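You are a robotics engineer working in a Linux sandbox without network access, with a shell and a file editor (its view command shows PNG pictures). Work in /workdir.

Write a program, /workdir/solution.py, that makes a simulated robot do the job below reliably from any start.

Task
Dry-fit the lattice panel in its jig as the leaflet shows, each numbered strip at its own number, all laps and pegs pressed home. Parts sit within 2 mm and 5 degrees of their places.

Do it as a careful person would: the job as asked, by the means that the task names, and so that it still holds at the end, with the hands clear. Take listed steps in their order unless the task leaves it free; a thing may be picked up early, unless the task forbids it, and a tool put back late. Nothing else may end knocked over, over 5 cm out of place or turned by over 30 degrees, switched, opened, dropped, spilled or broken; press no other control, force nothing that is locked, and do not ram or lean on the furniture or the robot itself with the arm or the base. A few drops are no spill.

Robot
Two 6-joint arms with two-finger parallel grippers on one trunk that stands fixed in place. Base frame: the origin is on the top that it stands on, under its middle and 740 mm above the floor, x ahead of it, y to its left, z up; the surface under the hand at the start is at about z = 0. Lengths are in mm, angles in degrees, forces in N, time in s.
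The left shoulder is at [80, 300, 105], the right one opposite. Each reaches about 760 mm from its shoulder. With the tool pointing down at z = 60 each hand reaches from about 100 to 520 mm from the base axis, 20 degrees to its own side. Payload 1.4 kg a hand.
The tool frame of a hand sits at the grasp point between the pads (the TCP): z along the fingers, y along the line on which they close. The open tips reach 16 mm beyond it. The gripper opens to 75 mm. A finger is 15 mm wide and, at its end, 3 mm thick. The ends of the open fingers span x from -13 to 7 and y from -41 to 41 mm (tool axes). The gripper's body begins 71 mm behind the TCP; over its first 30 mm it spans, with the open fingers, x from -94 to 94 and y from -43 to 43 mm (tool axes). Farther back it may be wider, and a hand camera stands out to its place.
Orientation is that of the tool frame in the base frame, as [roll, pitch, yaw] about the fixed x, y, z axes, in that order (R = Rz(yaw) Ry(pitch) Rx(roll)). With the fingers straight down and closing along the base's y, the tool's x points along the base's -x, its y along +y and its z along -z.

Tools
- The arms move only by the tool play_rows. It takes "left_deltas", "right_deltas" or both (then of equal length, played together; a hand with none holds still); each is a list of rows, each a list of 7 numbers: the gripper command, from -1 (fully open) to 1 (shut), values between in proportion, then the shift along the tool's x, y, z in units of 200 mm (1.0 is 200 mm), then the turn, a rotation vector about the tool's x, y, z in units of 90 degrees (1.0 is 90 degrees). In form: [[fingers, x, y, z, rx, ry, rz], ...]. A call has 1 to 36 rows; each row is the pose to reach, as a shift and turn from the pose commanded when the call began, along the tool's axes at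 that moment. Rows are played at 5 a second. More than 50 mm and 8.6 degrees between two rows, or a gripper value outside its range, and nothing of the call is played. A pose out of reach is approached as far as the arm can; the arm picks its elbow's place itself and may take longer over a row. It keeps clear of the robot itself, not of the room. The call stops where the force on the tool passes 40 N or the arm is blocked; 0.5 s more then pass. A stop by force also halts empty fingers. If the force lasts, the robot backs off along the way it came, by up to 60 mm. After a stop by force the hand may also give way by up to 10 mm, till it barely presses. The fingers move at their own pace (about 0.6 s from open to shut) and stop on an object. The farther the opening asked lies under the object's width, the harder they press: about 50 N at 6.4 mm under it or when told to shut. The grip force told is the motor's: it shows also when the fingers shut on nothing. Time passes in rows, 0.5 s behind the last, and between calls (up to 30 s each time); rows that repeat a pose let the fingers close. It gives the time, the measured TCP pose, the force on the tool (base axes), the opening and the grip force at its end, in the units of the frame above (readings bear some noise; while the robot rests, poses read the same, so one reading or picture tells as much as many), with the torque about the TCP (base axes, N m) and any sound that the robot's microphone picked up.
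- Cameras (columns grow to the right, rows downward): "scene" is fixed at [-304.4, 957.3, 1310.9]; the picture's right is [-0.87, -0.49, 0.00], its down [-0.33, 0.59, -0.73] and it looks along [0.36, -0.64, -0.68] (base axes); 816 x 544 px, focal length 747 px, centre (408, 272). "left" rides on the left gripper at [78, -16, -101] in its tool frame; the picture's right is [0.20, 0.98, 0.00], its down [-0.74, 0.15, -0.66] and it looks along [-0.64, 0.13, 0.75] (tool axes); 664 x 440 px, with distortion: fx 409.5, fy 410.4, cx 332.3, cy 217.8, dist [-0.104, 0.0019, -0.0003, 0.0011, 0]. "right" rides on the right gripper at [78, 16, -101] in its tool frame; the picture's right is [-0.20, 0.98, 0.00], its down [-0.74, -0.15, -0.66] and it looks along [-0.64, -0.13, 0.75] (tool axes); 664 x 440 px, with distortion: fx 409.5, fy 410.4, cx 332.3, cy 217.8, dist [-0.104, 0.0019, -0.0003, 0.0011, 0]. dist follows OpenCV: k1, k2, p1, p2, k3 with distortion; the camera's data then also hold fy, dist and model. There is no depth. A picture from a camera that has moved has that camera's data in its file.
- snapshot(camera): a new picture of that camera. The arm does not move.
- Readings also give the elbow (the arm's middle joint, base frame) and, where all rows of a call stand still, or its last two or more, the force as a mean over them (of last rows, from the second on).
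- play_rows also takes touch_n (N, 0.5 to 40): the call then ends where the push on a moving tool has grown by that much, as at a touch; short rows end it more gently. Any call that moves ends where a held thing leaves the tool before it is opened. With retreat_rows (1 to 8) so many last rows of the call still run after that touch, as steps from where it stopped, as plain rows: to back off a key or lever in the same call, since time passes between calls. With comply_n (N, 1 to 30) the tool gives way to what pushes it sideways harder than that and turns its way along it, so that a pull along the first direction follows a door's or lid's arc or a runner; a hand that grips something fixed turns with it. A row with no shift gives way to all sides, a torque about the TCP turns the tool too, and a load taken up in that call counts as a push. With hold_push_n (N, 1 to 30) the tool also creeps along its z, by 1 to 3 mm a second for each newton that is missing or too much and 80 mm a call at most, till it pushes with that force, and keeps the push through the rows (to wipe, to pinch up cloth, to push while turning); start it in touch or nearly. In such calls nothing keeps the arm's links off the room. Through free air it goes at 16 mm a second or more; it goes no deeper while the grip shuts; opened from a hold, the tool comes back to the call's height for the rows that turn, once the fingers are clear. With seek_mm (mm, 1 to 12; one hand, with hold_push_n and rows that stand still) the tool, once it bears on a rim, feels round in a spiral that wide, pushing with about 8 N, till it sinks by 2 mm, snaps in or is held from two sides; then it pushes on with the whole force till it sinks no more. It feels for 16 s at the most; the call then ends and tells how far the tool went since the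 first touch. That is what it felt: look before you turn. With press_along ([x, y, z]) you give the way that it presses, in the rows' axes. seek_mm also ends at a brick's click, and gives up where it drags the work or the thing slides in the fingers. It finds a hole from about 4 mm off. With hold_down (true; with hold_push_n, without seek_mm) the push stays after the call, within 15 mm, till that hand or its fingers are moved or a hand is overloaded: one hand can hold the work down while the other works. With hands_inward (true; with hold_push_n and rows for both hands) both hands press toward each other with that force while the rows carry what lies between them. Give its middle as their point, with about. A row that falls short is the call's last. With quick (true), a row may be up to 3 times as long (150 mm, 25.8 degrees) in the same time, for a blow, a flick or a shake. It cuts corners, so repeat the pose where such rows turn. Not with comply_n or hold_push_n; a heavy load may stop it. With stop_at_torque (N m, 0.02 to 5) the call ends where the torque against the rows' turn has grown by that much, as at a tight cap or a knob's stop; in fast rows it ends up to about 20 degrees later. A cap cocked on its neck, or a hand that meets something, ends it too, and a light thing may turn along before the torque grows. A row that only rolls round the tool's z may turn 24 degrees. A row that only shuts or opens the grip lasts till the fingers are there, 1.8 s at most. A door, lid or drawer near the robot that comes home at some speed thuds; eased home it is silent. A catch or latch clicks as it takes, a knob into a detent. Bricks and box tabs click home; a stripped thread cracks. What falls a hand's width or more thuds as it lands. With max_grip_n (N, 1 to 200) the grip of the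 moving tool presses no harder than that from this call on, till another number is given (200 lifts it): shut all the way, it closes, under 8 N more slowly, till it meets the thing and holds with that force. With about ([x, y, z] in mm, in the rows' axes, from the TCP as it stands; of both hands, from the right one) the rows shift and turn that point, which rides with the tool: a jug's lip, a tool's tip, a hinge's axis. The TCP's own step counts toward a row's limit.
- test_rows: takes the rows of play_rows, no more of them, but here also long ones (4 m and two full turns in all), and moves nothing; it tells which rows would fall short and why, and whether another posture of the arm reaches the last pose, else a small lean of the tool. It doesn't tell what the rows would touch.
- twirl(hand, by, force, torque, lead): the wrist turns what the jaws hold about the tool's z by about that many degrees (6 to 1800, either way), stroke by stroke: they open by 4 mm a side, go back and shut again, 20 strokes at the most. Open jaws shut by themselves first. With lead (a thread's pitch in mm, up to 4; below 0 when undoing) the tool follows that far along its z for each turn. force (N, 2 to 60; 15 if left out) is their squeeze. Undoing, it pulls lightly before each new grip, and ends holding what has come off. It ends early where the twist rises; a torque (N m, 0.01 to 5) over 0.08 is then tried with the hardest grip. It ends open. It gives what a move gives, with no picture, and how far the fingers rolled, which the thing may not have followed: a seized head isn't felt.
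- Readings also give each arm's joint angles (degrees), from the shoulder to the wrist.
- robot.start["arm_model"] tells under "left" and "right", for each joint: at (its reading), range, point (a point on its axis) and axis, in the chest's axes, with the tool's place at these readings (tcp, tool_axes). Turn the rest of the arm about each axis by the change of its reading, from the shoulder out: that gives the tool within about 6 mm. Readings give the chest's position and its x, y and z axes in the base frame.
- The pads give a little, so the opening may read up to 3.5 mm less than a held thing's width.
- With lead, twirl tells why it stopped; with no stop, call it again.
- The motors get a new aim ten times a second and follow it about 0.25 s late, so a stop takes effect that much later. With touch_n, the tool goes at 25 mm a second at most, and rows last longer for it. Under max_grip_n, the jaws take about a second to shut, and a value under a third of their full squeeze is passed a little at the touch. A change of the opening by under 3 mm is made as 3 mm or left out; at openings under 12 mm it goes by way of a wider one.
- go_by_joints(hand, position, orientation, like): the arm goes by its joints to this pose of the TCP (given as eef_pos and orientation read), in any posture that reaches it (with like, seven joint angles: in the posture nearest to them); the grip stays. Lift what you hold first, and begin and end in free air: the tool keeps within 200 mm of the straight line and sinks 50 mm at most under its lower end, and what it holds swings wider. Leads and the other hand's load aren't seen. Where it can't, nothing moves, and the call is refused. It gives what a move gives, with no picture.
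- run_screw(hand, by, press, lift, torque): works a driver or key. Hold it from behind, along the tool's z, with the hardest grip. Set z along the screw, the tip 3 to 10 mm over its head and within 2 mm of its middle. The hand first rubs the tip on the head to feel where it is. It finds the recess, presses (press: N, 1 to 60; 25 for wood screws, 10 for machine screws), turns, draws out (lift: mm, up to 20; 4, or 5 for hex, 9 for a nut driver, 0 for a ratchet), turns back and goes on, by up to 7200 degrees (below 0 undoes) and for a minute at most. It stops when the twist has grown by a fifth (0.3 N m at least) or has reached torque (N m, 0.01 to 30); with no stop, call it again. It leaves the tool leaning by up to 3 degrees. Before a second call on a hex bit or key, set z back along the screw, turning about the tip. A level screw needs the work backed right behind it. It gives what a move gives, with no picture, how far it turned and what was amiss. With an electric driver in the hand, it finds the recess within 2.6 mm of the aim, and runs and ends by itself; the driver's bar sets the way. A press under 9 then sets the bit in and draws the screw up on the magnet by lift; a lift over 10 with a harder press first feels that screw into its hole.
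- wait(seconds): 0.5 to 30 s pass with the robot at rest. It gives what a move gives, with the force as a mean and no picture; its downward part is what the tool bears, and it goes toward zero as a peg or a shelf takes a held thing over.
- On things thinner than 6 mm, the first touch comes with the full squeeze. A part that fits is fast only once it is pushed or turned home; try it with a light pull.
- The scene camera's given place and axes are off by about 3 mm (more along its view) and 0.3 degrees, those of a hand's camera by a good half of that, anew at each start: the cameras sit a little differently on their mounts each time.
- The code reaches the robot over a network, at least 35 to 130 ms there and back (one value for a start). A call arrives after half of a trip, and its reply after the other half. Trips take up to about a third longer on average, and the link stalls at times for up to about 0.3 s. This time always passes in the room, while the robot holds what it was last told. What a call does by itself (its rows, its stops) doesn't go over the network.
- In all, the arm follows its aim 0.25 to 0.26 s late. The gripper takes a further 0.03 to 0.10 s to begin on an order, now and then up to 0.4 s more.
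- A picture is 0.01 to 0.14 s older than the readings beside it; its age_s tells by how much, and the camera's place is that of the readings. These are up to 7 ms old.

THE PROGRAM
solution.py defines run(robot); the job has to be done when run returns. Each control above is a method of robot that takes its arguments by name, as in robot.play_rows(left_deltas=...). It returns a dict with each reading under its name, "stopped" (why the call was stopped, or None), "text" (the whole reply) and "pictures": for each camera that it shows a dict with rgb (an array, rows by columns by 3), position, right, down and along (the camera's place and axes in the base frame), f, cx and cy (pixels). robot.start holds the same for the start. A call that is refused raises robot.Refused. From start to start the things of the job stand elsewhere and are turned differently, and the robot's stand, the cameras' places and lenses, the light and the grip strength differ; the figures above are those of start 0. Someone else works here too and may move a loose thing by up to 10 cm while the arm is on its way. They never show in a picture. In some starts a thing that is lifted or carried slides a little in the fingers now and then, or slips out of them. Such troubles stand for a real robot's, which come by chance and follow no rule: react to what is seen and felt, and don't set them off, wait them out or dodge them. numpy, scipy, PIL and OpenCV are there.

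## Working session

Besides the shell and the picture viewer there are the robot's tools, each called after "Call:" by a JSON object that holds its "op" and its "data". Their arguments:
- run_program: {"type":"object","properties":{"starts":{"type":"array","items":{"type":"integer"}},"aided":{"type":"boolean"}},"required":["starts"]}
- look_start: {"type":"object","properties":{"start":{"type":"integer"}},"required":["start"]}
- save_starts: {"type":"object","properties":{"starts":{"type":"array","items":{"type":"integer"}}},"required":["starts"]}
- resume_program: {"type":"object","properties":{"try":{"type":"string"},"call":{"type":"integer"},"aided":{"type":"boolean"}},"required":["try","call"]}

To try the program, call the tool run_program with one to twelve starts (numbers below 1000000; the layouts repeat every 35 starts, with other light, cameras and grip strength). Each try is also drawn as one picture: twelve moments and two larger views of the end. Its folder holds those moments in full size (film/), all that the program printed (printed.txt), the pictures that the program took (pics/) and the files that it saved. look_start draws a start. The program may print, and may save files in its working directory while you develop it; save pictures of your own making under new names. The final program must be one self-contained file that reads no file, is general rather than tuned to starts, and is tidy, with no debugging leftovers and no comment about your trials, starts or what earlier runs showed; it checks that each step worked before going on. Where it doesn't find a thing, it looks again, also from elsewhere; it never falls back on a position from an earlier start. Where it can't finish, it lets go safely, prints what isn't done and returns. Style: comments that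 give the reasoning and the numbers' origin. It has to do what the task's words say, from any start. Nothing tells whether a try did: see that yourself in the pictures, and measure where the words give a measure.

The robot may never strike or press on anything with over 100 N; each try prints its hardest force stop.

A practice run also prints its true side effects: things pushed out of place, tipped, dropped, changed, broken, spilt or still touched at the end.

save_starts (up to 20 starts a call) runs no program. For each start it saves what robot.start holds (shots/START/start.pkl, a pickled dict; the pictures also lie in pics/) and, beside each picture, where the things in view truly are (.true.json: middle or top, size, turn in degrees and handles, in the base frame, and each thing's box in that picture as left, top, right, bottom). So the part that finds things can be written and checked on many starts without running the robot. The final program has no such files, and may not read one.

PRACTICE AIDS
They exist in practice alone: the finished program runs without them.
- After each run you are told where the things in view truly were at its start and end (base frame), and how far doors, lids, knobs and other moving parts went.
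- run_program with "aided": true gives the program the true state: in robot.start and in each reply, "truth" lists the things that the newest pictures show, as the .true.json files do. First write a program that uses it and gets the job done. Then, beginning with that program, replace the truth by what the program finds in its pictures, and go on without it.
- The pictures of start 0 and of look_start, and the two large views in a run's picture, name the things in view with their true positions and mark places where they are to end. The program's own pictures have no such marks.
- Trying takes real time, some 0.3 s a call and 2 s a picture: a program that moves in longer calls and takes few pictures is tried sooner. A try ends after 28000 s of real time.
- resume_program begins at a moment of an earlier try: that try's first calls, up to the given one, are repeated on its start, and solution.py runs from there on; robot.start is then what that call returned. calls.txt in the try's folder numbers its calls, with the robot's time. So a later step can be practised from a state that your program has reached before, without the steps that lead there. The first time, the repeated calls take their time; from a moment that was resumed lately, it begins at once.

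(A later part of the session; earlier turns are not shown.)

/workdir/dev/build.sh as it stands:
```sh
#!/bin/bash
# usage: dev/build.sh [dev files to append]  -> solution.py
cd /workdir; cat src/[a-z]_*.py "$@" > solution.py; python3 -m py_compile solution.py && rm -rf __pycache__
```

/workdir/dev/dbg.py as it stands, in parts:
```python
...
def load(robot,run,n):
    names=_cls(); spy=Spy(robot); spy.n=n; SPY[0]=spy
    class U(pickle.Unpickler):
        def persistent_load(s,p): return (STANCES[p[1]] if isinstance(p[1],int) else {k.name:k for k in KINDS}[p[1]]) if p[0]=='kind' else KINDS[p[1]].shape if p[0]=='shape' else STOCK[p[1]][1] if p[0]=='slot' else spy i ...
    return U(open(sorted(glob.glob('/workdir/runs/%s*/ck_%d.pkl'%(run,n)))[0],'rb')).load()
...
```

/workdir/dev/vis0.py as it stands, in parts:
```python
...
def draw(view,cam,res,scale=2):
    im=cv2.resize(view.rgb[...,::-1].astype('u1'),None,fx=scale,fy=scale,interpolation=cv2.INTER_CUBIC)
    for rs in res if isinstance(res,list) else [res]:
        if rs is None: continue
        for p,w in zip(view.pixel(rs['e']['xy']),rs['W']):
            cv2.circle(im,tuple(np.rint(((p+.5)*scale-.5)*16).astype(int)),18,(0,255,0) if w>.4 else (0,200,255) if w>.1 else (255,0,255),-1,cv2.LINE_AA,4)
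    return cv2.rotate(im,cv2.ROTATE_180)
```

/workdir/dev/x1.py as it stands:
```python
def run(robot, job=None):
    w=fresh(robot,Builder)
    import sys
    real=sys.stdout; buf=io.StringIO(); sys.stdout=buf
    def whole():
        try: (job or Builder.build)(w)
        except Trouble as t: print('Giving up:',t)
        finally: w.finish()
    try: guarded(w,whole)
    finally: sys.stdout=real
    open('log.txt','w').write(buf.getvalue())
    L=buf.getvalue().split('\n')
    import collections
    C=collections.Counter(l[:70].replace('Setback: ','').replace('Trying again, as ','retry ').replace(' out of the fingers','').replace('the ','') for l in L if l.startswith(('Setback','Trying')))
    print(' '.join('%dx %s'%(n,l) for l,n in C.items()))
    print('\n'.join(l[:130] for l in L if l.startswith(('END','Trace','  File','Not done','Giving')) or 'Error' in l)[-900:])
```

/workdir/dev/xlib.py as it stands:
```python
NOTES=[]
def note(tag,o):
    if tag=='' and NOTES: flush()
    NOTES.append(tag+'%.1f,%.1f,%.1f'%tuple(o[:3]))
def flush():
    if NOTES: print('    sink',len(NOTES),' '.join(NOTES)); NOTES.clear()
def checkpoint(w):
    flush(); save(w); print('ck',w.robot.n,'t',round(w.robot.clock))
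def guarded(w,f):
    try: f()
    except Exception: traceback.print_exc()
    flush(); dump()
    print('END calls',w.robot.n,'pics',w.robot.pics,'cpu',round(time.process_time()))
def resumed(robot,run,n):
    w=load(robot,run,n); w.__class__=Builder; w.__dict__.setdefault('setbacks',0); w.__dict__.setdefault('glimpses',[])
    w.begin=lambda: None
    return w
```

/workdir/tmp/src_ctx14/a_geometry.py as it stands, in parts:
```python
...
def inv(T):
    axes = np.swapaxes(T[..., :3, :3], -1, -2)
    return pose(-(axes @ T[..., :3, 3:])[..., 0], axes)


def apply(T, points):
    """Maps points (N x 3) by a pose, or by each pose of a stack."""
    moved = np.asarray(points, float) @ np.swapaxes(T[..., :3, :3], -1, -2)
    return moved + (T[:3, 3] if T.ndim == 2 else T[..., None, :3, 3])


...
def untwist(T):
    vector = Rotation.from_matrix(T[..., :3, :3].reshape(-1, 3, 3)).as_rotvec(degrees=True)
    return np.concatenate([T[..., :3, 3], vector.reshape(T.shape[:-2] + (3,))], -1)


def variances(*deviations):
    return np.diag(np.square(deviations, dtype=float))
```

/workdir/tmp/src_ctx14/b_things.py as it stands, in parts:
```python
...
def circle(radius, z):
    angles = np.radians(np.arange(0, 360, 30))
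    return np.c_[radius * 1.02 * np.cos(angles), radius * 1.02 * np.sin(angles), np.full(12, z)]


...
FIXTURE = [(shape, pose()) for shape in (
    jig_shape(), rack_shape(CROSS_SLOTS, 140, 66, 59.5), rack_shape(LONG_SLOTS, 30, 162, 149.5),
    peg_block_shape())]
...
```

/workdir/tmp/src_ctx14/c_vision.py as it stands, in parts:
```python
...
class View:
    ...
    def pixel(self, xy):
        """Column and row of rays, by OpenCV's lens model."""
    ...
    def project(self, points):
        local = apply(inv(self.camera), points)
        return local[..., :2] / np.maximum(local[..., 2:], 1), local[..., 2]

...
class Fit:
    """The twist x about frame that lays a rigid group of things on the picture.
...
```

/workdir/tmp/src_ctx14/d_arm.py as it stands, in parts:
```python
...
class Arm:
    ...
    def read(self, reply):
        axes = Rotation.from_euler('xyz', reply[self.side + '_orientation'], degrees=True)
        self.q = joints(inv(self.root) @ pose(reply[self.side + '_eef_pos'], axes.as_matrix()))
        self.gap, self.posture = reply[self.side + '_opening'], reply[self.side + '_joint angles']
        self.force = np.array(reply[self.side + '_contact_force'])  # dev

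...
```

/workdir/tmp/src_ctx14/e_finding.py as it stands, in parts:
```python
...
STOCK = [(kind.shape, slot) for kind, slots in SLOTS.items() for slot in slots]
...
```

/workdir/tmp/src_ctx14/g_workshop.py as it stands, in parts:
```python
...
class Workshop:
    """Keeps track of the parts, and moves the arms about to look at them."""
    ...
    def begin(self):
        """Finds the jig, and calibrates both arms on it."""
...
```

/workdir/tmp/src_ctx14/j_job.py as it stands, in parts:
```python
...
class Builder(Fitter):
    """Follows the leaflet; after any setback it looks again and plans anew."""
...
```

```bash
cd /workdir && cat > dev/odd.py <<'E'
# sequences of calls between two snapshots with more go_by_joints than usual
import sys,glob,os
for d in sorted(glob.glob('/workdir/runs/%s*'%sys.argv[1])):
    C=[l.split() for l in open(d+'/calls.txt') if l[0].isdigit()]
    P=[os.path.basename(f) for f in sorted(glob.glob(d+'/pics/*.png'),key=lambda f:int(os.path.basename(f).split('_')[0])) if '/000_' not in f]
    S=[i for i,c in enumerate(C) if c[3]=='snapshot']
    if len(S)!=len(P): print(d,len(S),len(P)); continue
    last=None
    for k,(a,b) in enumerate(zip(S,S[1:])):
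        s0,s1=P[k].split('_')[1],P[k+1].split('_')[1]
        if 'scene' not in s0: last=s0
        g=sum(c[3]=='go_by_joints' for c in C[a:b])
        if g>1+(s1!=last): print(d[-8:],C[a][0],P[k],P[k+1],' '.join(c[3][0]+'%.1f'%(float(c[1])-float(p[1])) for p,c in zip(C[a:b],C[a+1:b+1])))
E
python3 dev/odd.py 054 | grep -v start138; python3 dev/odd.py 049_start130 | head; python3 dev/pegs.py 054
```

```text
start140 358 401_left.png 419_right.png p1.3 p1.2 p1.0 p1.6 p4.2 p1.3 g0.8 p1.0 p1.4 p2.0 p0.9 p5.7 g0.8 p7.8 p1.4 g0.8 s0.1
start145 210 245_left.png 264_left.png p2.1 p1.3 p1.2 p1.2 p1.0 t0.1 p1.0 t0.1 p1.6 t0.1 t0.1 t0.1 p1.0 g0.9 p0.9 p2.3 p1.2 g0.8 s0.1
start130 340 384_left.png 410_left.png p1.5 p1.2 p1.1 p1.4 p4.1 p1.4 p1.0 p1.3 p4.2 p1.3 p1.0 p4.1 p1.4 p0.9 p4.2 p1.4 g0.8 p0.9 p1.4 p1.9 p1.0 p6.4 g0.8 s0.0
```

View /workdir/tmp/a.png

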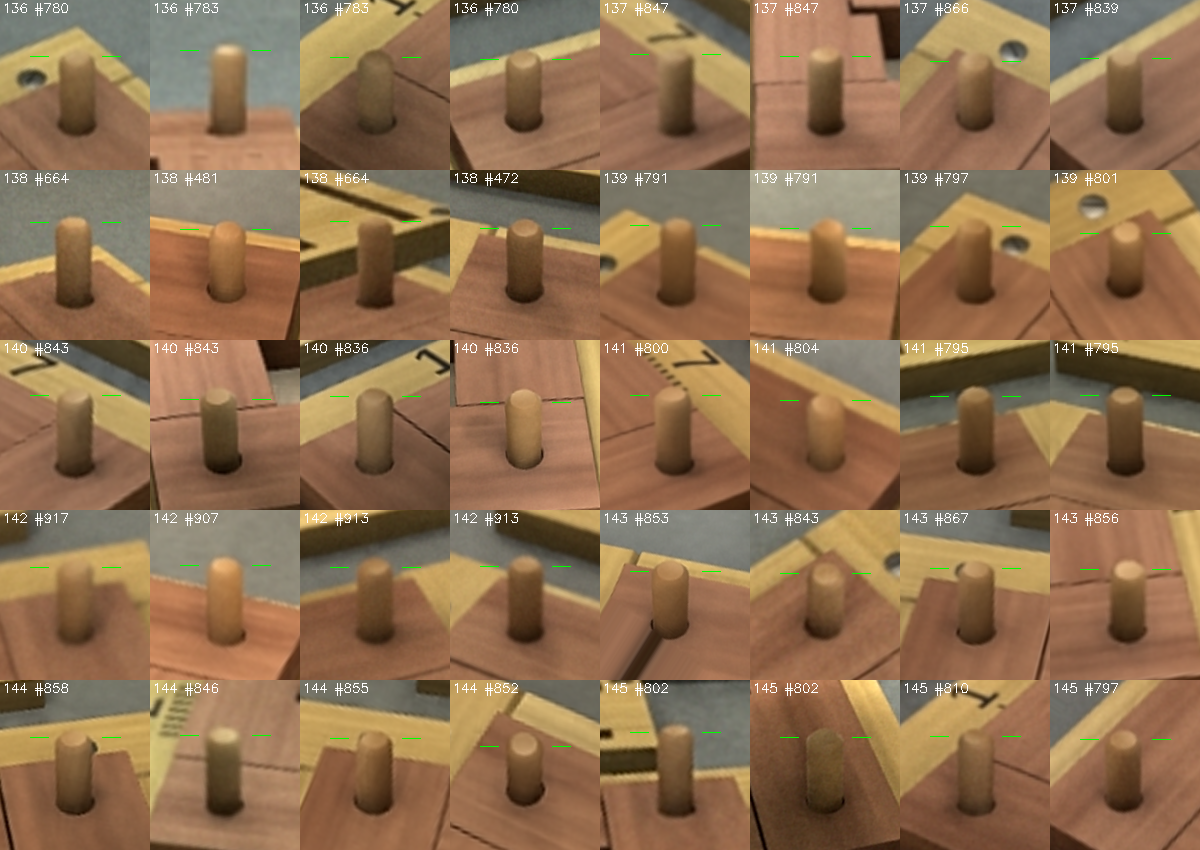

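```bash
cd /workdir && cat dev/mock.py | head -50; ls dev tmp | tr '\n' ' '
```

```text
exec(open('/workdir/dev/lib.py').read())
def trace(*a): pass
NAMES={'frame stile':STILE,'frame rail':RAIL,'corner peg':PEG,'numbered cross strip':CROSS,'long notched strip':LONG}
class Fake:
    Refused=KeyError
    def __init__(s,n): s.start=pickle.load(open('/workdir/shots/%d/start.pkl'%n,'rb'))
def mock(n,seed=None):
    w=Builder(Fake(n)); w.base=inv(shift(*JIG[n]))
    w.views={name: View(p) for name,p in w.robot.start['pictures'].items()}
    rs=np.random.default_rng(seed)
    for a in w.arms:
        a.calibration=Calibration(w.base@a.root,MOUNTS[a.side]); a.calibration.sightings=[(np.zeros(6),)]*3
        if seed is not None: a.calibration.z=rs.normal(size=30)*.8
        a.q=a.plan=a.aim=w.parking(a); a.adrift=False
        def play(aims,a=a): a.q=a.aim=a.plan; a.gap=a.load[0].kind.width if a.load else a.opening
        a.play=play; a.anchor=lambda: None
    seen=[]
    for f in glob.glob('/workdir/shots/%d/pics/*.true.json'%n):
        for t in json.load(open(f))['things']:
            k=(t['name'],tuple(t['centre']),t['yaw'])
            if t['name'] in NAMES and k not in seen: seen.append(k)
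    for name,c,yaw in seen:
        kind=NAMES[name]; T=w.base@shift(c[0],c[1],round(c[2]-kind.height/2))@turn(Z,yaw)
        for slot in SLOTS.get(kind,[]):
            if norm(slot[:3,3]-T[:3,3])<5: T=slot
        w.missing(kind)[0].pose=T
    for kind,slots in SLOTS.items():
        for slot in slots:
            if w.missing(kind) and not w.taken(slot): w.missing(kind)[0].pose=slot
    for k,p in zip(rs.permutation(7),[p for p in w.parts if p.kind is CROSS]): p.tallies[k]=1
    for step in STEPS[:2]:
        for p,T in zip(w.missing(step.kind),step.places.values()): p.pose=T; p.fitted=True
    def drag(part):
        way=w.plan_shove(part)
        if way:
            arm,held,pull=way; w.travel(arm,arm.solve(up(part.pose@held,HOVER)),0); part.pose=part.pose@pose(pull); print('shove',untwist(held),pull)
        return bool(way)
    w.shove=drag
    w.search=lambda x: True; w.read_numbers=lambda: None
    return w
def play_out(w,log):
    for _ in range(60):
        step=next((s for s in STEPS if w.open_places(s)),None)
        if step is None: return True
        try:
            parts=w.candidates(step); move=w.next_move(step,parts)
            if not move:
                if not any(np.isinf(w.grasp_costs(p,p.pose).min()) and w.shove(p) for p in parts): raise Trouble('no '+step.kind.name)
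                log.append('DRAG'); continue
            part,goal,arm,grasp,target=move
dev: base.py boot.py build.sh cal0.py ck.py dbg.py drop.py e1.py e2.py e3.py e4.py ed.py final.sh fing.py geo0.py geo1.py geo2.py geo3.py ident.py inhand.py keep.sh kin0.py lib.py lint.py mock.py mont.py odd.py ovl.py pegs.py pegset.py rect.py stat.py story.py tilt.py tri.py vis0.py x1.py x10.py x11.py x12.py x13.py x2.py x3.py x4.py x5.py x6.py x7.py x8.py x9.py xlib.py  tmp: a.png b.png ba.pkl bar.pkl cams.pkl e.pkl e1.py e2.py e3.py e4.py e5.py fin.py final_v1.py final_v2.py final_v3.py final_v4.py i1.py i2.py i3.py inhand.pkl jig.pkl k1.py k10.py k2.py k3.py k4.py k5.py k6.py k7.py k8.py k9.py keep.pkl ls.py m0.txt m1.py m1.txt m2.py m3.py m4.py o1 o1.txt o2 o2.txt p1.py p2.py p2_0.pkl p2_1.pkl p3.py p4.py p5.py p6.py p7.py p8.py pd.py pegref.pkl q1.py q2.py q3.py q4.py q5.py q6.py q7.py q8.py r1.py r2.py r3.py rl.py s1.py s2.py s3.py s4.py seat.pkl src_ctx10 src_ctx11 src_ctx13 src_ctx14 src_ctx5 src_ctx7 src_ctx9 t1.py tl.py truth.txt v1.py v112.pkl v2.py v3.py v9.py 
```

```bash
cd /workdir && python3 - <<'E'
import pickle
d=pickle.load(open('tmp/keep.pkl','rb')); print(type(d),len(d)); print([getattr(x,'shape',type(x)) for x in (d if isinstance(d,(tuple,)) else d[:3])]); print(d[0] if not isinstance(d,tuple) else '')
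E
grep -l keep.pkl tmp/*.py dev/*.py; grep -l test_rows tmp/*.py dev/*.py; dev/build.sh dev/dbg.py dev/xlib.py dev/x1.py
```

```text
<class 'tuple'> 3
[<class 'list'>, <class 'list'>, (6,)]

tmp/fin.py
tmp/final_v1.py
tmp/final_v2.py
tmp/final_v3.py
tmp/final_v4.py
dev/x3.py
dev/x7.py
dev/x8.py
```

Call:
{"op": "run_program", "data": {"starts": [138], "aided": true}}

```text
start 138: the simulator could not run this start; take another
```

```bash
cd /workdir; ls runs | tail -3; ls runs/055* 2>/dev/null | head; cat dev/x8.py; uptime
```

```text
054_start144
054_start145
055_start138
pics
printed.txt
solution.py
import re
def run(robot):
    w=fresh(robot,Builder); out=[]; rng=np.random.default_rng(1)
    try:
        for arm in w.arms:
            arm.anchor(); arm.sweep([raised(arm.plan, 80), w.parking(arm)])
        def test(arm,qs,opening):
            steps=untwist(inv(links(arm.aim)[-1])@links(np.array(qs))[-1])
            rows=np.c_[np.full(len(qs),1-opening/37.5),steps[:,:3]/200,steps[:,3:]/90]
            try: return robot.test_rows(**{arm.side+'_deltas':rows.tolist()})
            except robot.Refused as e: return {'text':'REFUSED '+str(e)}
        t0=time.time()
        for real,N in ((7,700),(52,1200)):
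            for arm in w.arms: arm.grip(real)
            while len(out)<N and time.time()-t0<900:
                a=rng.uniform(-1.9,1.9); k=[0,1,1,1,2][len(out)%5]
                arm=w.arms[0] if k==2 else w.arms[1] if k==1 else w.arms[rng.integers(2)]
                c=np.array([(0,0),(60,-300),(60,-300)][k]); p=c+rng.uniform(30,90)*np.array([np.cos(a),np.sin(a)])
                tool=shift(*p,rng.uniform(10,70))@turn(Z,rng.uniform(-180,180))@turn(X,rng.normal(0,8))@DOWN@turn(Y,rng.uniform(-42,42))
                d=np.r_[p-c,0]/norm(p-c); d=d+(0,0,rng.uniform(0,.2)); d/=norm(d)
                path=joints(inv(arm.root)@pose(np.linspace(156,0,27)[:,None]*d)@tool)
                if leeway(path).min()<1: continue
                mid=arm.aim.copy(); mid[0]=np.clip(path[0,0],-50,50); mid[1]=-5; mid[2]=60; mid[3]=70; mid[5]=path[0,5]/2
                qs=np.vstack([np.linspace(arm.aim,mid,4)[1:],np.linspace(mid,path[0],7)[1:-1],path])
                op=real if len(out)%7 else 75-real
                out.append((k,arm.side,qs,op,real,test(arm,qs,op)['text']))
        pickle.dump(out,open('tests.pkl','wb')); print(len(out),time.time()-t0)
    except Exception: traceback.print_exc()
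 09:48:37 up 12:56,  0 users,  load average: 0.34, 0.84, 0.93
```

```bash
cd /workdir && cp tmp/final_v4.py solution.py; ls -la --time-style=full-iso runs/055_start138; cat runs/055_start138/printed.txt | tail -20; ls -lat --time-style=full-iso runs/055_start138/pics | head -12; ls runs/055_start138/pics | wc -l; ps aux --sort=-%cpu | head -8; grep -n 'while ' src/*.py
```

```text
total 160
drwxr-xr-x   4 agent agent   4096 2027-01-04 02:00:46.250407661 +0000 .
drwxr-xr-x 202 agent agent   4096 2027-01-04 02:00:45.882407646 +0000 ..
drwxr-xr-x   2 agent agent   4096 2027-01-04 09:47:26.239588654 +0000 .link
drwxr-xr-x   2 agent agent   4096 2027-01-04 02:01:05.553648591 +0000 pics
-rw-r--r--   1 agent agent      0 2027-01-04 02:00:46.229094219 +0000 printed.txt
-rw-r--r--   1 agent agent 146927 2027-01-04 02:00:45.888394025 +0000 solution.py
total 4272
drwxr-xr-x 2 agent agent   4096 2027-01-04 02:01:05.553648591 +0000 .
drwxr-xr-x 4 agent agent   4096 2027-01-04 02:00:46.250407661 +0000 ..
-rw-r--r-- 1 agent agent    271 1970-01-01 00:00:00.000000000 +0000 000_left.json
-rw-r--r-- 1 agent agent 428089 1970-01-01 00:00:00.000000000 +0000 000_left.png
-rw-r--r-- 1 agent agent    275 1970-01-01 00:00:00.000000000 +0000 000_right.json
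-rw-r--r-- 1 agent agent 321472 1970-01-01 00:00:00.000000000 +0000 000_right.png
-rw-r--r-- 1 agent agent    197 1970-01-01 00:00:00.000000000 +0000 000_scene.json
-rw-r--r-- 1 agent agent 606909 1970-01-01 00:00:00.000000000 +0000 000_scene.png
-rw-r--r-- 1 agent agent    197 1970-01-01 00:00:00.000000000 +0000 007_scene.json
-rw-r--r-- 1 agent agent 603350 1970-01-01 00:00:00.000000000 +0000 007_scene.png
-rw-r--r-- 1 agent agent    197 1970-01-01 00:00:00.000000000 +0000 008_scene.json
18
USER       PID %CPU %MEM    VSZ   RSS TTY      STAT START   TIME COMMAND
root       406  0.6  0.0      0     0 ?        I    Jan03   4:59 [kdamond.0]
root         1  0.4  0.3  65456 13372 ?        S<Ll Jan03   3:33 /process_api --firecracker-init --addr 0.0.0.0:2024 --max-ws-buffer-size 32768 --block-local-connections --log-vsock-port 5002 --control-vsock-port 5001 --listen-vsock-port 2024 --tcp-readiness-only --auth-required
root      6071  0.0  0.0      0     0 ?        I    09:47   0:00 [kworker/1:0-cgroup_pidlist_destroy]
root        43  0.0  0.0      0     0 ?        SN   Jan03   0:04 [khugepaged]
root        41  0.0  0.0      0     0 ?        S    Jan03   0:03 [kcompactd0]
root        15  0.0  0.0      0     0 ?        R    Jan03   0:03 [rcu_preempt]
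src/a_geometry.py:3:The joints of the kit have under a millimetre of play, while the arms' readings are off by
src/d_arm.py:365:        The tool meanwhile stays as planned, or goes on to a target nearby.
src/g_workshop.py:289:        while any(self.identify(survey, patch) for patch in survey.strays()[:4]):
src/g_workshop.py:295:            while any(self.identify_peg(survey, patch) for patch in survey.strays(pale=True)[:4]):
src/j_job.py:26:        """Pushes the held part down at T while it is rubbed to and fro, in all directions in turn.
src/j_job.py:96:            while (height := arm.offset(T)[Z]) > passed:
```

```bash
cd /workdir && cat src/c_vision.py
```

```text
# ------------------------------------------------------------------------------------------------
# Pictures: casting rays at the model, and fitting its edges to those in a picture.
# A "thing" is a pair (shape, pose); "xy" is a ray's direction in the camera's axes, at z = 1.
# ------------------------------------------------------------------------------------------------

LUMA = np.array([.299, .587, .114])
# Brightness and two colour differences; those are weighted up as wood differs mainly in hue.
YCC = np.array([LUMA, 3 * ((1, 0, 0) - LUMA), 2 * ((0, 0, 1) - LUMA)])
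TONES = COLOURS @ YCC.T
RANDOM = np.random.default_rng(0)


class View:
    """One picture. told: the camera's pose as reported; camera: its best known world pose."""

    def __init__(self, picture):
        self.rgb = picture['rgb'].astype('f4')
        self.ycc = cv2.transform(self.rgb, YCC)
        self.f = picture['f']
        self.size = np.array(self.rgb.shape[1::-1])
        self.matrix = np.array([[self.f, 0, picture['cx']],
                                [0, picture.get('fy', self.f), picture['cy']], [0, 0, 1]])
        self.dist = np.array(picture.get('dist', np.zeros(5)), float)
        axes = np.array([picture['right'], picture['down'], picture['along']]).T
        self.told = self.camera = pose(picture['position'], Rotation.from_matrix(axes).as_matrix())
        self.hand = []  # the gripper and what it holds, where they show in the picture
        soft = np.log(cv2.GaussianBlur(self.rgb, (0, 0), .7) + 4)
        self.hue = soft[..., :2] - soft[..., 1:]  # log of red / green and of green / blue
        self.grey = np.zeros(2)                   # the hue that the grey bench has here

    def pixel(self, xy):
        """Column and row of rays, by OpenCV's lens model."""
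        x, y = xy[..., 0], xy[..., 1]
        k1, k2, p1, p2 = self.dist[:4]
        r2 = np.minimum(x * x + y * y, 2.5)  # the polynomial folds back far outside the picture
        radial = 1 + k1 * r2 + k2 * r2 * r2
        bent = np.stack([x * radial + 2 * p1 * x * y + p2 * (r2 + 2 * x * x),
                         y * radial + 2 * p2 * x * y + p1 * (r2 + 2 * y * y)], -1)
        return bent * self.matrix.diagonal()[:2] + self.matrix[:2, 2]

    def inside(self, xy, border=3):
        pixel = self.pixel(xy)
        return ((pixel >= border) & (pixel <= self.size - 1 - border)).all(-1)

    def project(self, points):
        local = apply(inv(self.camera), points)
        return local[..., :2] / np.maximum(local[..., 2:], 1), local[..., 2]

    def grid(self, step):
        """The rays of every step-th pixel, as rows by columns."""
        pixels = np.stack(np.meshgrid(*(np.arange(0., n, step) for n in self.size)), -1)
        rays = cv2.undistortPoints(pixels.reshape(-1, 1, 2), self.matrix, self.dist)
        return rays.reshape(pixels.shape)

    def sample(self, image, xy):
        """The image's values along rays that are given as rows by columns."""
        return cv2.remap(image, self.pixel(xy).astype('f4'), None, cv2.INTER_CUBIC,
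                         borderMode=cv2.BORDER_REPLICATE)

    def redness(self):
        """About 0.28 on the parts, 0.16 on the pegs, and under 0.09 on jig, racks and bench."""
        return ((self.hue - self.grey) @ (1, -.35)).astype('f4')

    def yellowness(self):
        """About 0.35 on pine, 0.15 on plywood, and 0 on the bench."""
        return ((self.hue - self.grey) @ (-.35, 1)).astype('f4')

    def on_plane(self, xy, z):
        rays = np.c_[xy, np.ones(len(xy))] @ self.camera[:3, :3].T
        return self.camera[:3, 3] + rays * (z - self.camera[2, 3]) / np.minimum(rays[:, 2:], -1e-3)


def cast(camera, things, xy, shrink=0.):
    """For each ray: depth, material, how far the face points up, and which thing it meets."""
    rays = np.c_[xy, np.ones(len(xy))]
    depth = -(camera[2, 3] + shrink) / np.minimum(rays @ camera[2, :3], -1e-3)
    material, facing, which = np.full(len(xy), BENCH), np.ones(len(xy)), np.full(len(xy), -1)
    world = inv(camera)

    def near(corners, x, y):
        if corners[:, 2].max() < 5:
            return np.zeros(0, int)
        spots = corners[:, :2] / np.maximum(corners[:, 2:], 1)
        low, high = spots.min(0), spots.max(0)
        return np.flatnonzero((x >= low[0]) & (x <= high[0]) & (y >= low[1]) & (y <= high[1]))

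    for number, (shape, T) in enumerate(things):
        M = world @ T
        subset = near(apply(M, shape.corners), rays[:, 0], rays[:, 1])
        if not len(subset):
            continue
        eye, x, y, local = inv(M)[:3, 3], rays[subset, 0], rays[subset, 1], rays[subset] @ M[:3, :3]
        for corners, planes, stuff in shape.pieces:
            j = near(apply(M, corners), x, y)
            if not len(j):
                continue
            slope = planes[:, :3] @ local[j].T
            slope[np.abs(slope) < 1e-9] = 1e-9
            t = -(planes[:, :3] @ eye + planes[:, 3] + shrink)[:, None] / slope
            entries = np.where(slope < 0, t, -1e9)
            entry, leave = entries.max(0), np.where(slope > 0, t, 1e9).min(0)
            hit = (entry < leave) & (entry > 0) & (entry < depth[subset[j]])
            i = subset[j[hit]]
            depth[i], material[i], which[i] = entry[hit], stuff, number
            facing[i] = planes[entries[:, hit].argmax(0), :3] @ T[2, :3]
    return depth, material, facing, which


def heights_of(things, points):
    """How high the things reach over some points."""
    far = 1e6
    xy = points.reshape(-1, 3)[:, :2] * (1, -1) / far
    return far - cast(shift(z=far) @ turn(X, 180), things, xy)[0]


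class Edges:
    """The points on a group's edges that should show, with the colour step across each."""

    def __init__(self, view, group, others, limit=900):
        camera, things = view.camera, group + others
        rows = np.vstack([shape.edges_at(T) for shape, T in group])
        xy, depth = view.project(rows[:, :3])
        along = rows[:, 3:6] @ camera[:3, :3]
        along = along[:, :2] - xy * along[:, 2:]
        keep = np.flatnonzero((depth > 30) & view.inside(xy, 4) & (norm(along, axis=1) > .25))
        keep = keep[cast(camera, things, xy[keep], .15)[0] > depth[keep]]
        rows, xy, depth, along = rows[keep], xy[keep], depth[keep], along[keep]
        along /= norm(along, axis=1, keepdims=True)
        across = along[:, ::-1] * (-1, 1)

        # Paint the model at four spots across the edge. Light comes from above, so upright faces
        # are about half as bright. Only a clear step with nothing else close to it is of use.
        spots = xy[:, None] + np.array([-2.6, -.7, .7, 2.6])[:, None] / view.f * across[:, None]
        behind, material, facing, _ = (a.reshape(-1, 4)
                                       for a in cast(camera, things, spots.reshape(-1, 2)))
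        tone = TONES[material] * (.48 + .52 * facing.clip(0, 1))[..., None]
        mark = rows[:, 6].astype(int)
        tone[mark >= 0, :2] = TONES[mark[mark >= 0], None]
        steps = np.diff(tone, axis=1) / ((tone[:, 1:, :1] + tone[:, :-1, :1]) / 2 + 10)
        size = norm(steps, axis=2)
        keep = np.flatnonzero((size[:, 1] > .3) & (size[:, ::2].max(1, initial=0) < .2)
                              & (behind.min(1, initial=1e9) > depth - 12))
        if len(keep) > limit:
            keep = keep[np.linspace(0, len(keep) - 1, limit).astype(int)]
        self.view, self.count = view, len(keep)
        self.points, self.xy, self.depth = rows[keep, :3], xy[keep], depth[keep]
        self.along, self.across = along[keep], across[keep]
        self.step, self.thin = steps[keep, 1], mark[keep] == INK

    def jacobian(self, frame):
        """Pixels that each point moves across its edge for a twist of the group about frame."""
        gradient = np.c_[self.across, -(self.across * self.xy).sum(1)]
        gradient = gradient * (self.view.f / self.depth[:, None]) @ self.view.camera[:3, :3].T
        gradient = gradient @ frame[:3, :3]
        return np.c_[gradient, np.radians(np.cross(apply(inv(frame), self.points), gradient))]

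    def search(self, reach):
        """For each point, the four best fitting steps within reach: score and offset (pixels)."""
        view = self.view
        offsets = np.arange(-reach - 3, reach + 4)
        rays = self.xy[:, None] + offsets[:, None] * self.across[:, None] / view.f
        line = sum(view.sample(view.ycc, rays + t * self.along[:, None] / view.f)
                   for t in (-1, 0, 1)) / 3
        change = line[:, 4:] - line[:, :-4]  # the cameras blur colour more than brightness
        change[..., 0] = line[:, 3:-1, 0] - line[:, 1:-3, 0]
        change[self.thin] = ((line[:, 4:] + line[:, :-4]) / 2 - line[:, 2:-2])[self.thin]
        level = np.maximum(line[:, 3:-1, 0] + line[:, 1:-3, 0], 0) / 2 + 10
        wanted = self.step.copy()
        wanted[self.thin, 1:] = 0
        wanted /= norm(wanted, axis=1, keepdims=True) + 1e-9
        response = np.einsum('nkc,nc->nk', change, wanted)
        agreement = (response / (norm(change, axis=2) + .1)).clip(0, 1) ** 3
        strength = (response / level - .04) / (.3 * norm(self.step, axis=1, keepdims=True))
        a, b, c = response[:, :-2], response[:, 1:-1], response[:, 2:]
        score = ((b >= a) & (b > c) & view.inside(rays[:, 3:-3], 2)) * \
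            (strength.clip(0, 1) * agreement)[:, 1:-1]
        offset = offsets[3:-3] + ((c - a) / (2 * np.maximum(2 * b - a - c, 1e-4))).clip(-.5, .5)
        best = np.argsort(-score, axis=1)[:, :4]
        return np.take_along_axis(score, best, 1), np.take_along_axis(offset, best, 1)


class Fit:
    """The twist x about frame that lays a rigid group of things on the picture.

    prior: the covariance that x has beforehand. information: what the picture tells about x.
    share: how many of the count edge points were found, from 0 to about 0.85.
    """

    def __init__(self, view, group, others, frame, prior):
        self.x, self.information, self.share, self.count = np.zeros(6), np.zeros((6, 6)), 0., 0
        self.move = pose()
        for first in (True, False, False):
            edges = Edges(view, [(shape, self.move @ T) for shape, T in group], others)
            if edges.count < 8:
                self.share = self.count = 0
                return
            self.improve(edges, edges.jacobian(frame @ twist(self.x)), prior, first)
            self.move = frame @ twist(self.x) @ inv(frame)

    def improve(self, edges, J, prior, first):
        """Least squares, in which an edge counts the less the farther (pixels) it is off."""
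        spread = np.percentile(np.sqrt(np.einsum('ni,ij,nj->n', J, prior, J)), 80)
        reach = int(np.clip(2.5 * spread, 4, 70)) if first else 4
        score, offset = edges.search(reach)
        guesses, widths = np.zeros((1, 6)), (1.5, 1, .7, .7)
        if reach > 4:
            # Notches and tallies repeat, so the nearest edge may be the wrong one: draw many
            # twists from the prior, and follow up those that bring most points near an edge.
            guesses = RANDOM.multivariate_normal(np.zeros(6), prior, 80 * reach)
            guesses[0] = 0
            bins = np.arange(-reach - 8, reach + 9)
            nearness = (score[..., None] * np.exp(-(offset[..., None] - bins) ** 2 / 18)).max(1)
            index = (np.rint(guesses @ J.T).astype(int) - bins[0]).clip(0, len(bins) - 1)
            guesses = guesses[np.argsort(-nearness[np.arange(len(J)), index].sum(1))[:24]]
            widths = (4, 3, 3, 2, 2, 1.5, 1.5, 1, 1, .7)
        # Neighbouring points err alike: all together count as 40 at most, of 0.5 pixels each.
        noise, firmness = .25 * max(1, edges.count / 40), np.linalg.inv(prior)
        for width in widths:
            misses = offset - (guesses @ J.T)[..., None]
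            weights = score * np.exp(-misses ** 2 / (2 * width ** 2))
            best = weights.argmax(2)[..., None]
            weights, misses = (np.take_along_axis(a, best, 2)[..., 0] for a in (weights, misses))
            information = (J.T * weights[:, None]) @ J / noise
            pull = (weights * misses) @ J / noise - (self.x + guesses) @ firmness
            guesses = guesses + np.linalg.solve(information + firmness, pull[..., None])[..., 0]
        unlikely = np.einsum('hi,ij,hj->h', self.x + guesses, firmness, self.x + guesses)
        best = np.argmax(weights.sum(1) - 2 * noise * unlikely)
        self.x = untwist(twist(self.x) @ twist(guesses[best]))
        self.edges, self.weights = edges, weights[best]  # dev
        self.information = information[best]
        self.share, self.count = weights[best].mean(), edges.count
```

```bash
cd /workdir && mkdir -p keep/055_start138 && cp -r runs/055_start138/pics keep/055_start138/ && cat > tmp/h1.py <<'E'
exec(open('/workdir/dev/lib.py').read())
def trace(*a): pass
D='/workdir/keep/055_start138/pics/'
def pic(n):
    p=json.load(open(D+n+'.json')); p['rgb']=cv2.imread(D+n+'.png')[...,::-1].copy(); return p
class Done(Exception): pass
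class Fake:
    Refused=KeyError
    def __init__(s):
        s.start=pickle.load(open('/workdir/shots/33/start.pkl','rb'))
        s.start['pictures']={c:pic('000_'+c) for c in ('left','right','scene')}
        s.queue=['007_scene','008_scene','012_left','017_left','021_left','024_left']
    def snapshot(s,camera):
        if not s.queue: raise Done
        print('picture',s.queue[0]); return {'pictures':{camera:pic(s.queue.pop(0))}}
seed=int(sys.argv[1])
RANDOM=np.random.default_rng(seed)
w=Builder(Fake())
for a in w.arms:
    def play(aims,a=a):
        for p,q in zip([a.aim,*aims],aims): a.heading=(a.heading+(q-p)/.15).clip(-1,1)
        a.q=a.aim=a.plan; a.gap=a.opening
    a.play=play; a.anchor=lambda: None
_enter=Workshop.enter; N=[0]
def enter(self,kind,T):
    r=_enter(self,kind,T); N[0]+=1; print('  enter',kind.name,untwist(inv(self.base)@T),r)
    if N[0]>14: raise Done
    return r
Workshop.enter=enter
try: w.begin()
except Done: print('stop',N)
E
(timeout 100 python3 tmp/h1.py 0 > tmp/o1.txt 2>&1 &  timeout 100 python3 tmp/h1.py 1 > tmp/o2.txt 2>&1; wait); cat tmp/o1.txt; echo; cat tmp/o2.txt
```

```text
picture 007_scene
picture 008_scene
picture 012_left
picture 017_left
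picture 021_left
picture 024_left
  enter cross strip [333.98 406.83  19.73  -0.16  -5.18  88.4 ] True
  enter cross strip [250.21 404.11  13.68   0.06  -0.29  89.68] True
  enter cross strip [250.21 404.11  13.68   0.06  -0.29  89.68] True
  enter cross strip [250.21 404.11  13.68   0.06  -0.29  89.68] True
  enter cross strip [250.21 404.11  13.68   0.06  -0.29  89.68] True
  enter cross strip [250.21 404.11  13.68   0.06  -0.29  89.68] True
  enter cross strip [250.21 404.11  13.68   0.06  -0.29  89.68] True
  enter cross strip [250.21 404.11  13.68   0.06  -0.29  89.68] True
  enter cross strip [333.98 406.83  19.73  -0.16  -5.18  88.4 ] True
  enter cross strip [250.21 404.11  13.68   0.06  -0.29  89.68] True
  enter cross strip [250.21 404.11  13.68   0.06  -0.29  89.68] True
  enter cross strip [250.21 404.11  13.68   0.06  -0.29  89.68] True
  enter cross strip [250.21 404.11  13.68   0.06  -0.29  89.68] True
  enter cross strip [250.21 404.11  13.68   0.06  -0.29  89.68] True
  enter cross strip [250.21 404.11  13.68   0.06  -0.29  89.68] True
stop [15]

picture 007_scene
picture 008_scene
picture 012_left
picture 017_left
picture 021_left
picture 024_left
  enter cross strip [334.03 406.81  19.74  -0.25  -5.29  88.4 ] True
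  enter cross strip [250.2  404.09  13.68   0.06  -0.29  89.69] True
  enter cross strip [250.2  404.09  13.68   0.06  -0.29  89.69] True
  enter cross strip [250.2  404.09  13.68   0.06  -0.29  89.69] True
  enter cross strip [250.2  404.09  13.68   0.06  -0.29  89.69] True
  enter cross strip [250.2  404.09  13.68   0.06  -0.29  89.69] True
  enter cross strip [250.2  404.09  13.68   0.06  -0.29  89.69] True
  enter cross strip [250.2  404.09  13.68   0.06  -0.29  89.69] True
  enter cross strip [334.03 406.82  19.74  -0.25  -5.29  88.4 ] True
  enter cross strip [250.2  404.09  13.68   0.06  -0.29  89.69] True
  enter cross strip [250.2  404.09  13.68   0.06  -0.29  89.69] True
  enter cross strip [250.2  404.09  13.68   0.06  -0.29  89.69] True
  enter cross strip [250.2  404.09  13.68   0.06  -0.29  89.69] True
  enter cross strip [250.2  404.09  13.68   0.06  -0.29  89.69] True
  enter cross strip [250.2  404.09  13.68   0.06  -0.29  89.69] True
stop [15]
```

```bash
cd /workdir && sed -n 1,250p src/e_finding.py; cat >> tmp/h1.py <<'E'
v=w.views['left']; print('anchored',v.anchored,len(w.arms[0].calibration.sightings),untwist(w.base),untwist(v.camera))
f=Fit(v,FIXTURE,STOCK+v.hand,v.camera,variances(.01,.01,.01,.001,.001,.001)); print(f.share,f.count)
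im=draw(v,[f],2,False)
for sh,T in STOCK:
    for p in v.pixel(v.project(apply(T,sh.edges[:,:3]))[0]): cv2.circle(im,tuple(np.rint(p*2).astype(int)),1,(255,255,0),-1)
cv2.imwrite('/workdir/tmp/a.png',im)
E
timeout 100 python3 tmp/h1.py 0 | tail -2
```

```text
# ------------------------------------------------------------------------------------------------
# Finding the jig and the parts in a picture
# ------------------------------------------------------------------------------------------------

RED = .18          # halfway between the redness of the parts and that of everything else
STOCK = [(kind.shape, slot) for kind, slots in SLOTS.items() for slot in slots]


def grown(mask, pixels):
    return cv2.dilate(mask.astype('u1'), np.ones((2 * pixels + 1,) * 2)) > 0


def find_jig(view):
    """The jig's pose in the base frame from a scene picture, or None."""
    cell, half = 5, 100  # a plan of the bench in cells of 5 mm, and the template's half size
    xs, ys = np.arange(-700, 1200, cell), np.arange(-1100, 1100, cell)
    plan = np.stack(np.broadcast_arrays(xs[:, None], ys, FLOOR), -1)
    xy = view.project(plan)[0]
    seen = view.inside(xy)
    # Most of what lies before the robot is bare bench.
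    before = seen & (np.abs(plan[..., 0] - 250) < 300) & (np.abs(plan[..., 1]) < 450)
    view.grey = np.median(view.sample(view.hue, xy)[before], 0)
    yellow = (view.sample(view.yellowness(), xy).clip(0, .35) * seen).astype('f4')
    cells = np.stack(np.meshgrid(*[np.arange(-half, half + 1)] * 2, indexing='ij'), -1)
    above = shift(z=1e5) @ turn(X, 180)
    material = cast(above, FIXTURE, cells.reshape(-1, 2) * (1, -1) * cell / 1e5)[1]
    template = np.select([material == PINE, material == PLY], [1, .45]).reshape(cells.shape[:2])
    template = (template - cv2.GaussianBlur(template, (0, 0), 6)).astype('f4')
    found = []
    for yaw in range(0, 360, 3):
        turned = cv2.warpAffine(template, cv2.getRotationMatrix2D((half, half), yaw, 1),
                                template.shape)
        _, score, _, (j, i) = cv2.minMaxLoc(cv2.matchTemplate(yellow, turned, cv2.TM_CCORR))
        found.append((score, xs[i + half], ys[j + half], yaw))
    _, x, y, yaw = max(found)
    jig = shift(x, y) @ turn(Z, yaw)
    view.camera = inv(jig) @ view.told
    fit = Fit(view, FIXTURE, STOCK + [LEAFLET], pose(), variances(5, 5, 2, .2, .2, 1.5))
    if fit.share < .25:
        return None
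    view.camera = inv(fit.move) @ view.camera
    return jig @ fit.move


def middle(kind, T):
    return T @ shift(z=kind.height / 2)


def tilted(T):
    return T[2, 2] < np.cos(np.radians(1))


class Survey:
    """A picture compared with the model at every second pixel."""

    STEP = 2

    def __init__(self, view, things):
        self.view, self.ground, self.things = view, things, things + view.hand
        self.rays = view.grid(self.STEP)
        depth, material, _, _ = cast(view.camera, self.things, self.rays.reshape(-1, 2))
        self.depth, self.material = (a.reshape(self.rays.shape[:2]) for a in (depth, material))
        self.points = apply(view.camera, np.dstack([self.rays * self.depth[..., None], self.depth]))
        self.area = (self.depth * self.STEP / view.f) ** 2  # of a pixel, in square mm
        x0, x1, y0, y1 = BENCH_AREA
        self.on_bench = ((self.points[..., :2] > (x0, y0))
                         & (self.points[..., :2] < (x1, y1))).all(-1)
        bare = self.on_bench & (self.material == BENCH)
        if view.hand and bare.mean() > .04:
            view.grey = np.median(view.hue[::self.STEP, ::self.STEP][bare], 0)
        self.red, yellow, light = (a[::self.STEP, ::self.STEP] for a in (
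            view.redness(), view.yellowness(), view.ycc[..., 0]))
        # Where the colour tells nothing new: on known pegs, the hand, the leaflet, in the dark.
        blind = grown(np.isin(self.material, (DOWEL, BLACK, PAPER)), 1) | (light < 15)
        self.mute = blind | grown(self.material == WOOD, 1)
        # 1 for red wood that the model doesn't explain, -2 where there plainly is none, else 0.
        self.evidence = np.where(self.red > RED, 1, -2).astype('f4') * ~self.mute
        # The same for pegs, from 1 to -1. Their hue lies between that of pine and of red wood.
        margin = np.min([self.red - .1, .21 - self.red, yellow - .12], 0)
        self.pale = (margin / .025).clip(-1, 1) * ~blind

    def strays(self, pale=False):
        """Masks of the patches of unexplained wood, red or pale, largest first."""
        wood = (((self.pale if pale else self.evidence) > 0) & self.on_bench).astype('u1')
        if pale:  # where red wood meets pine, the colours run into a thin pale line
            wood = joined = cv2.morphologyEx(wood, cv2.MORPH_OPEN, np.ones((3, 3)))
        else:     # the white tallies and the dark notches would cut a strip into pieces
            size = int(9 * self.view.f / np.median(self.depth) / self.STEP) * 2 + 1
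            joined = cv2.morphologyEx(wood, cv2.MORPH_CLOSE, np.ones((min(size, 9),) * 2))
        count, labels = cv2.connectedComponents(joined)
        labels *= wood
        areas = np.bincount(labels.ravel(), self.area.ravel(), count)
        return [labels == k for k in np.argsort(-areas) if k and areas[k] > (50 if pale else 120)]

    def silhouette(self, kind, T):
        """The pixels at which a part in that pose would show."""
        depth, _, _, which = cast(self.view.camera, [(kind.shape, T)], self.rays.reshape(-1, 2))
        return ((which == 0) & (depth < self.depth.ravel() + 1)).reshape(self.depth.shape)

    def rim(self, silhouette):
        """The pixels around a silhouette at which no wood is expected."""
        return grown(silhouette, 5) & ~grown(silhouette, 2) & ~self.mute

    def coloured(self, kind, silhouette):
        """How much of a silhouette has the part's colour."""
        level, rim = RED, self.rim(silhouette)
        if kind.upright is PEG:  # pale, but about 0.1 redder than bench or pine around it
            level = np.median(np.r_[self.red[rim], .05]) + .05
        return (self.red[silhouette] > level).mean() if silhouette.any() else 0.

    def visible(self, points, border=6):
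        """Which points are in view and not hidden, and their rows and columns."""
        xy, depth = self.view.project(points)
        spots = (self.view.pixel(xy) / self.STEP).round().astype(int)[..., ::-1]
        index = tuple(np.moveaxis(spots.clip(0, np.array(self.depth.shape) - 1), -1, 0))
        return self.view.inside(xy, border) & (self.depth[index] > depth - 4), index

    def shows_well(self, kind, T):
        eye = self.view.camera[:3, 3] - middle(kind, T)[:3, 3]
        top = apply(T, [(x, 0, kind.height) for x in np.linspace(-.5, .5, 21) * kind.length])
        return self.visible(top)[0].mean() > .6 and norm(eye) < 420 and eye[2] > .45 * norm(eye)

    def match(self, kind, T, spread):
        """Fits a part near a pose: a score and the fitted pose, or None if it isn't there."""
        fit = Fit(self.view, [(kind.shape, T)], self.things, middle(kind, T), variances(*spread))
        T = fit.move @ T
        # Where few edges are found, the colour has to be all the clearer. A peg is round and as
        # bright as its block, so it may show no edges at all.
        share, colour = (.2, .65) if kind.upright is PEG else (.4, .95)
        if kind.upright is not PEG and (fit.count < 20 or fit.share < .7 * share):
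            return None
        if self.coloured(kind, self.silhouette(kind, T)) < (.6 if fit.share > share else colour):
            return None
        return (fit.share - .75 * share) * fit.count, T

    def directions(self, patch, z):
        """The three directions along which most of a patch's outline runs, seen from above."""
        outline = patch & grown(self.evidence < 0, 1)
        points = self.view.on_plane(self.rays[outline], z)
        across = apply(turn(Z, -np.arange(180)), points)[..., 1] / 2.5
        scores = np.array([(np.bincount((row - row.min(initial=0)).astype(int)) ** 2).sum()
                           for row in across])
        peaks = np.flatnonzero(scores == maximum_filter1d(scores, 13, mode='wrap'))
        return peaks[np.argsort(-scores[peaks])[:3]]

    def placements(self, kind, patch, frame):
        """Where along the axes of frame a part covers most of a patch, and little besides.

        If its ends don't show there are several such poses.
        """
        size = np.array([kind.length, kind.width])
        points = self.view.on_plane(self.rays[patch][::5], frame[2, 3] + kind.height / 2)
        points = apply(inv(frame), points)[:, :2]
        low = np.minimum(points.min(0), points.max(0) - size) - 10
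        xs, ys = map(np.arange, low, np.maximum(points.max(0), points.min(0) + size) + 10, (2, 2))
        plan = 0
        for z in (1, kind.height - 1):
            seen, index = self.visible(apply(frame, np.stack(
                np.broadcast_arrays(xs[:, None], ys, z), -1)), 0)
            plan = plan + self.evidence[index] * seen
        sums = cv2.matchTemplate(plan, np.ones((size / 2).round().astype(int), 'f4'), cv2.TM_CCORR)
        best = sums.max(1)
        rows = np.flatnonzero((best > best.max() - 3 * kind.width) & (best > 0))
        rows = rows[(rows - best.argmax()) % 6 == 0][:12]
        return [frame @ shift(*low + 2 * np.array([row, sums[row].argmax()]) + size / 2 - 1)
                for row in rows]

    def settled(self, kind, T):
        """The pose in which a part that shows at T would rest on what is under it."""
        xs = np.linspace(-.49, .49, 24) * kind.length
        under = list(itertools.product(xs, np.array([-.3, 0, .3]) * kind.width, [0]))
        eye = self.view.camera[:3, 3]
        for _ in range(2):
            heights = heights_of(self.ground, apply(T, under)).reshape(24, 3).max(1)
            # It lies on two points, one to either side of its middle.
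            slopes = (heights[12:] - heights[:12, None]) / (xs[12:] - xs[:12, None])
            levels = heights[12:] - slopes * xs[12:]
            ray = middle(kind, T)[:3, 3] - eye
            T = pose(ray * (levels.max() - T[2, 3]) / ray[2]) @ T
        return T @ turn(Y, -np.degrees(np.arctan(slopes.flat[levels.argmax()])))

    def ranked(self, guesses, spread):
        """Fits the guesses (kind, pose) that cover most wood; gives score, kind, pose of each."""
        covers = np.array([(self.evidence * self.area)[self.silhouette(*guess)].sum()
                           for guess in guesses])
        found = []
        for k in np.argsort(-covers)[:24]:
            kind, T = guesses[k]
            for flip in kind.flips if covers[k] > .6 * covers.max() else ():
                result = self.match(kind, T @ turn(Z, flip), spread)
                found += [(result[0], kind, result[1])] if result else []
        return found

    def explanations(self, patch, stances):
        """The parts that a red patch might be: score, kind and pose of each."""
        guesses = []
        levels = np.unique(np.percentile(self.points[grown(patch, 6), 2], (20, 95)).round())
        for z in levels:
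            for yaw in self.directions(patch, z + 8):
                frame = turn(Z, yaw) @ shift(z=z)
                guesses += [(kind, self.settled(kind, T)) for kind in stances
                            for T in self.placements(kind, patch, frame)]
        # It may also have dropped into a place in the jig.
        guesses += [(step.kind, T) for step in STEPS for T in step.places.values()
                    if step.kind in stances and self.silhouette(step.kind, T)[patch].mean() > .7]
        # On the bench it lies level; on or beside something it may be tilted.
        return self.ranked(guesses, (4, 3, .5, .3, .3, 1.5)) + (
            self.ranked(guesses, (4, 3, 2.5, 8, 1.5, 1.5)) if len(levels) > 1 else [])

    def outlined(self, middles, axes):
        """For pegs that lie so: how well the pale colour fills their outlines and ends there."""
        sights = unit(self.view.camera[:3, 3] - middles)
        sides = unit(np.cross(axes, sights))
        along, angles = np.r_[-12:13:6, [14.5] * 2], np.radians([90] * 5 + [25, -25])
        outward = np.c_[np.cos(angles), np.sin(angles)] @ np.stack([np.cross(sights, sides),
                                                                    sides], 1)
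        score = 0
        for half, radius in itertools.product((-1, 1), (1.5, 3.3, 4.8)):
            seen, index = self.visible(
                middles[:, None] + half * (along[:, None] * axes[:, None] + radius * outward), 0)
            score += (self.pale[index] * seen).mean(1) * (.15 if radius < 4 else -.2)
        return score


def find_peg(surveys, middles):
    """How a dropped peg lies near one of some points: kind, pose, and each survey's score up to 1.

    It rolls until something stops it, and may end up leaning, so it is sought in any direction.
    """
    ground = Space(None, blocks_of(surveys[-1].ground) + [floor_at(0)])
    axes = RANDOM.normal(0, (1, 1, .5), middles.shape)
    for scale in (0, 3, 2.5, 2, 1.5, 1, .5, .3):
        count = 25 if scale else 1
        middles = RANDOM.normal(middles.repeat(count, 0), scale)
        axes = unit(RANDOM.normal(axes.repeat(count, 0), scale / 12))
        points = np.vstack(middles + np.linspace(-14, 14, 7)[:, None, None] * axes)
        gaps, below = (ground.distance(points - (0, 0, sunk)).reshape(7, -1) + sunk - 4
                       for sunk in (0, 3))
        # It can't be inside anything, and something has to bear it: both halves, unless it stands.
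        borne, other = np.sort([below[:4].min(0), below[3:].min(0)], 0).clip(0, 4) ** 2
        odd = gaps.min(0).clip(max=0) ** 2 + borne + other * (1 - axes[:, 2] ** 2) / 2
        scores = np.array([survey.outlined(middles, axes) for survey in surveys])
        best = np.argsort(odd / 50 - scores.sum(0))[:120]
        middles, axes, scores = middles[best], axes[best], scores[:, best[0]]
    x, y, z = unit(axes[:30].T @ axes[:30] @ axes[0])
    T = pose(middles[:30].mean(0))
    if abs(z) > .9:
        return PEG, up(T, -PEG.height / 2), scores
    yaw, pitch = np.degrees([np.arctan2(y, x), -np.arcsin(z)])
    return LYING_PEG, T @ turn(Z, yaw) @ turn(Y, pitch) @ shift(z=-LYING_PEG.height / 2), scores
anchored True 4 [-307.18 -112.63   -1.5    -0.03    0.06    0.18] [125.21 405.46 293.12 160.42  12.27   7.76]
0.5749704290328206 374
```

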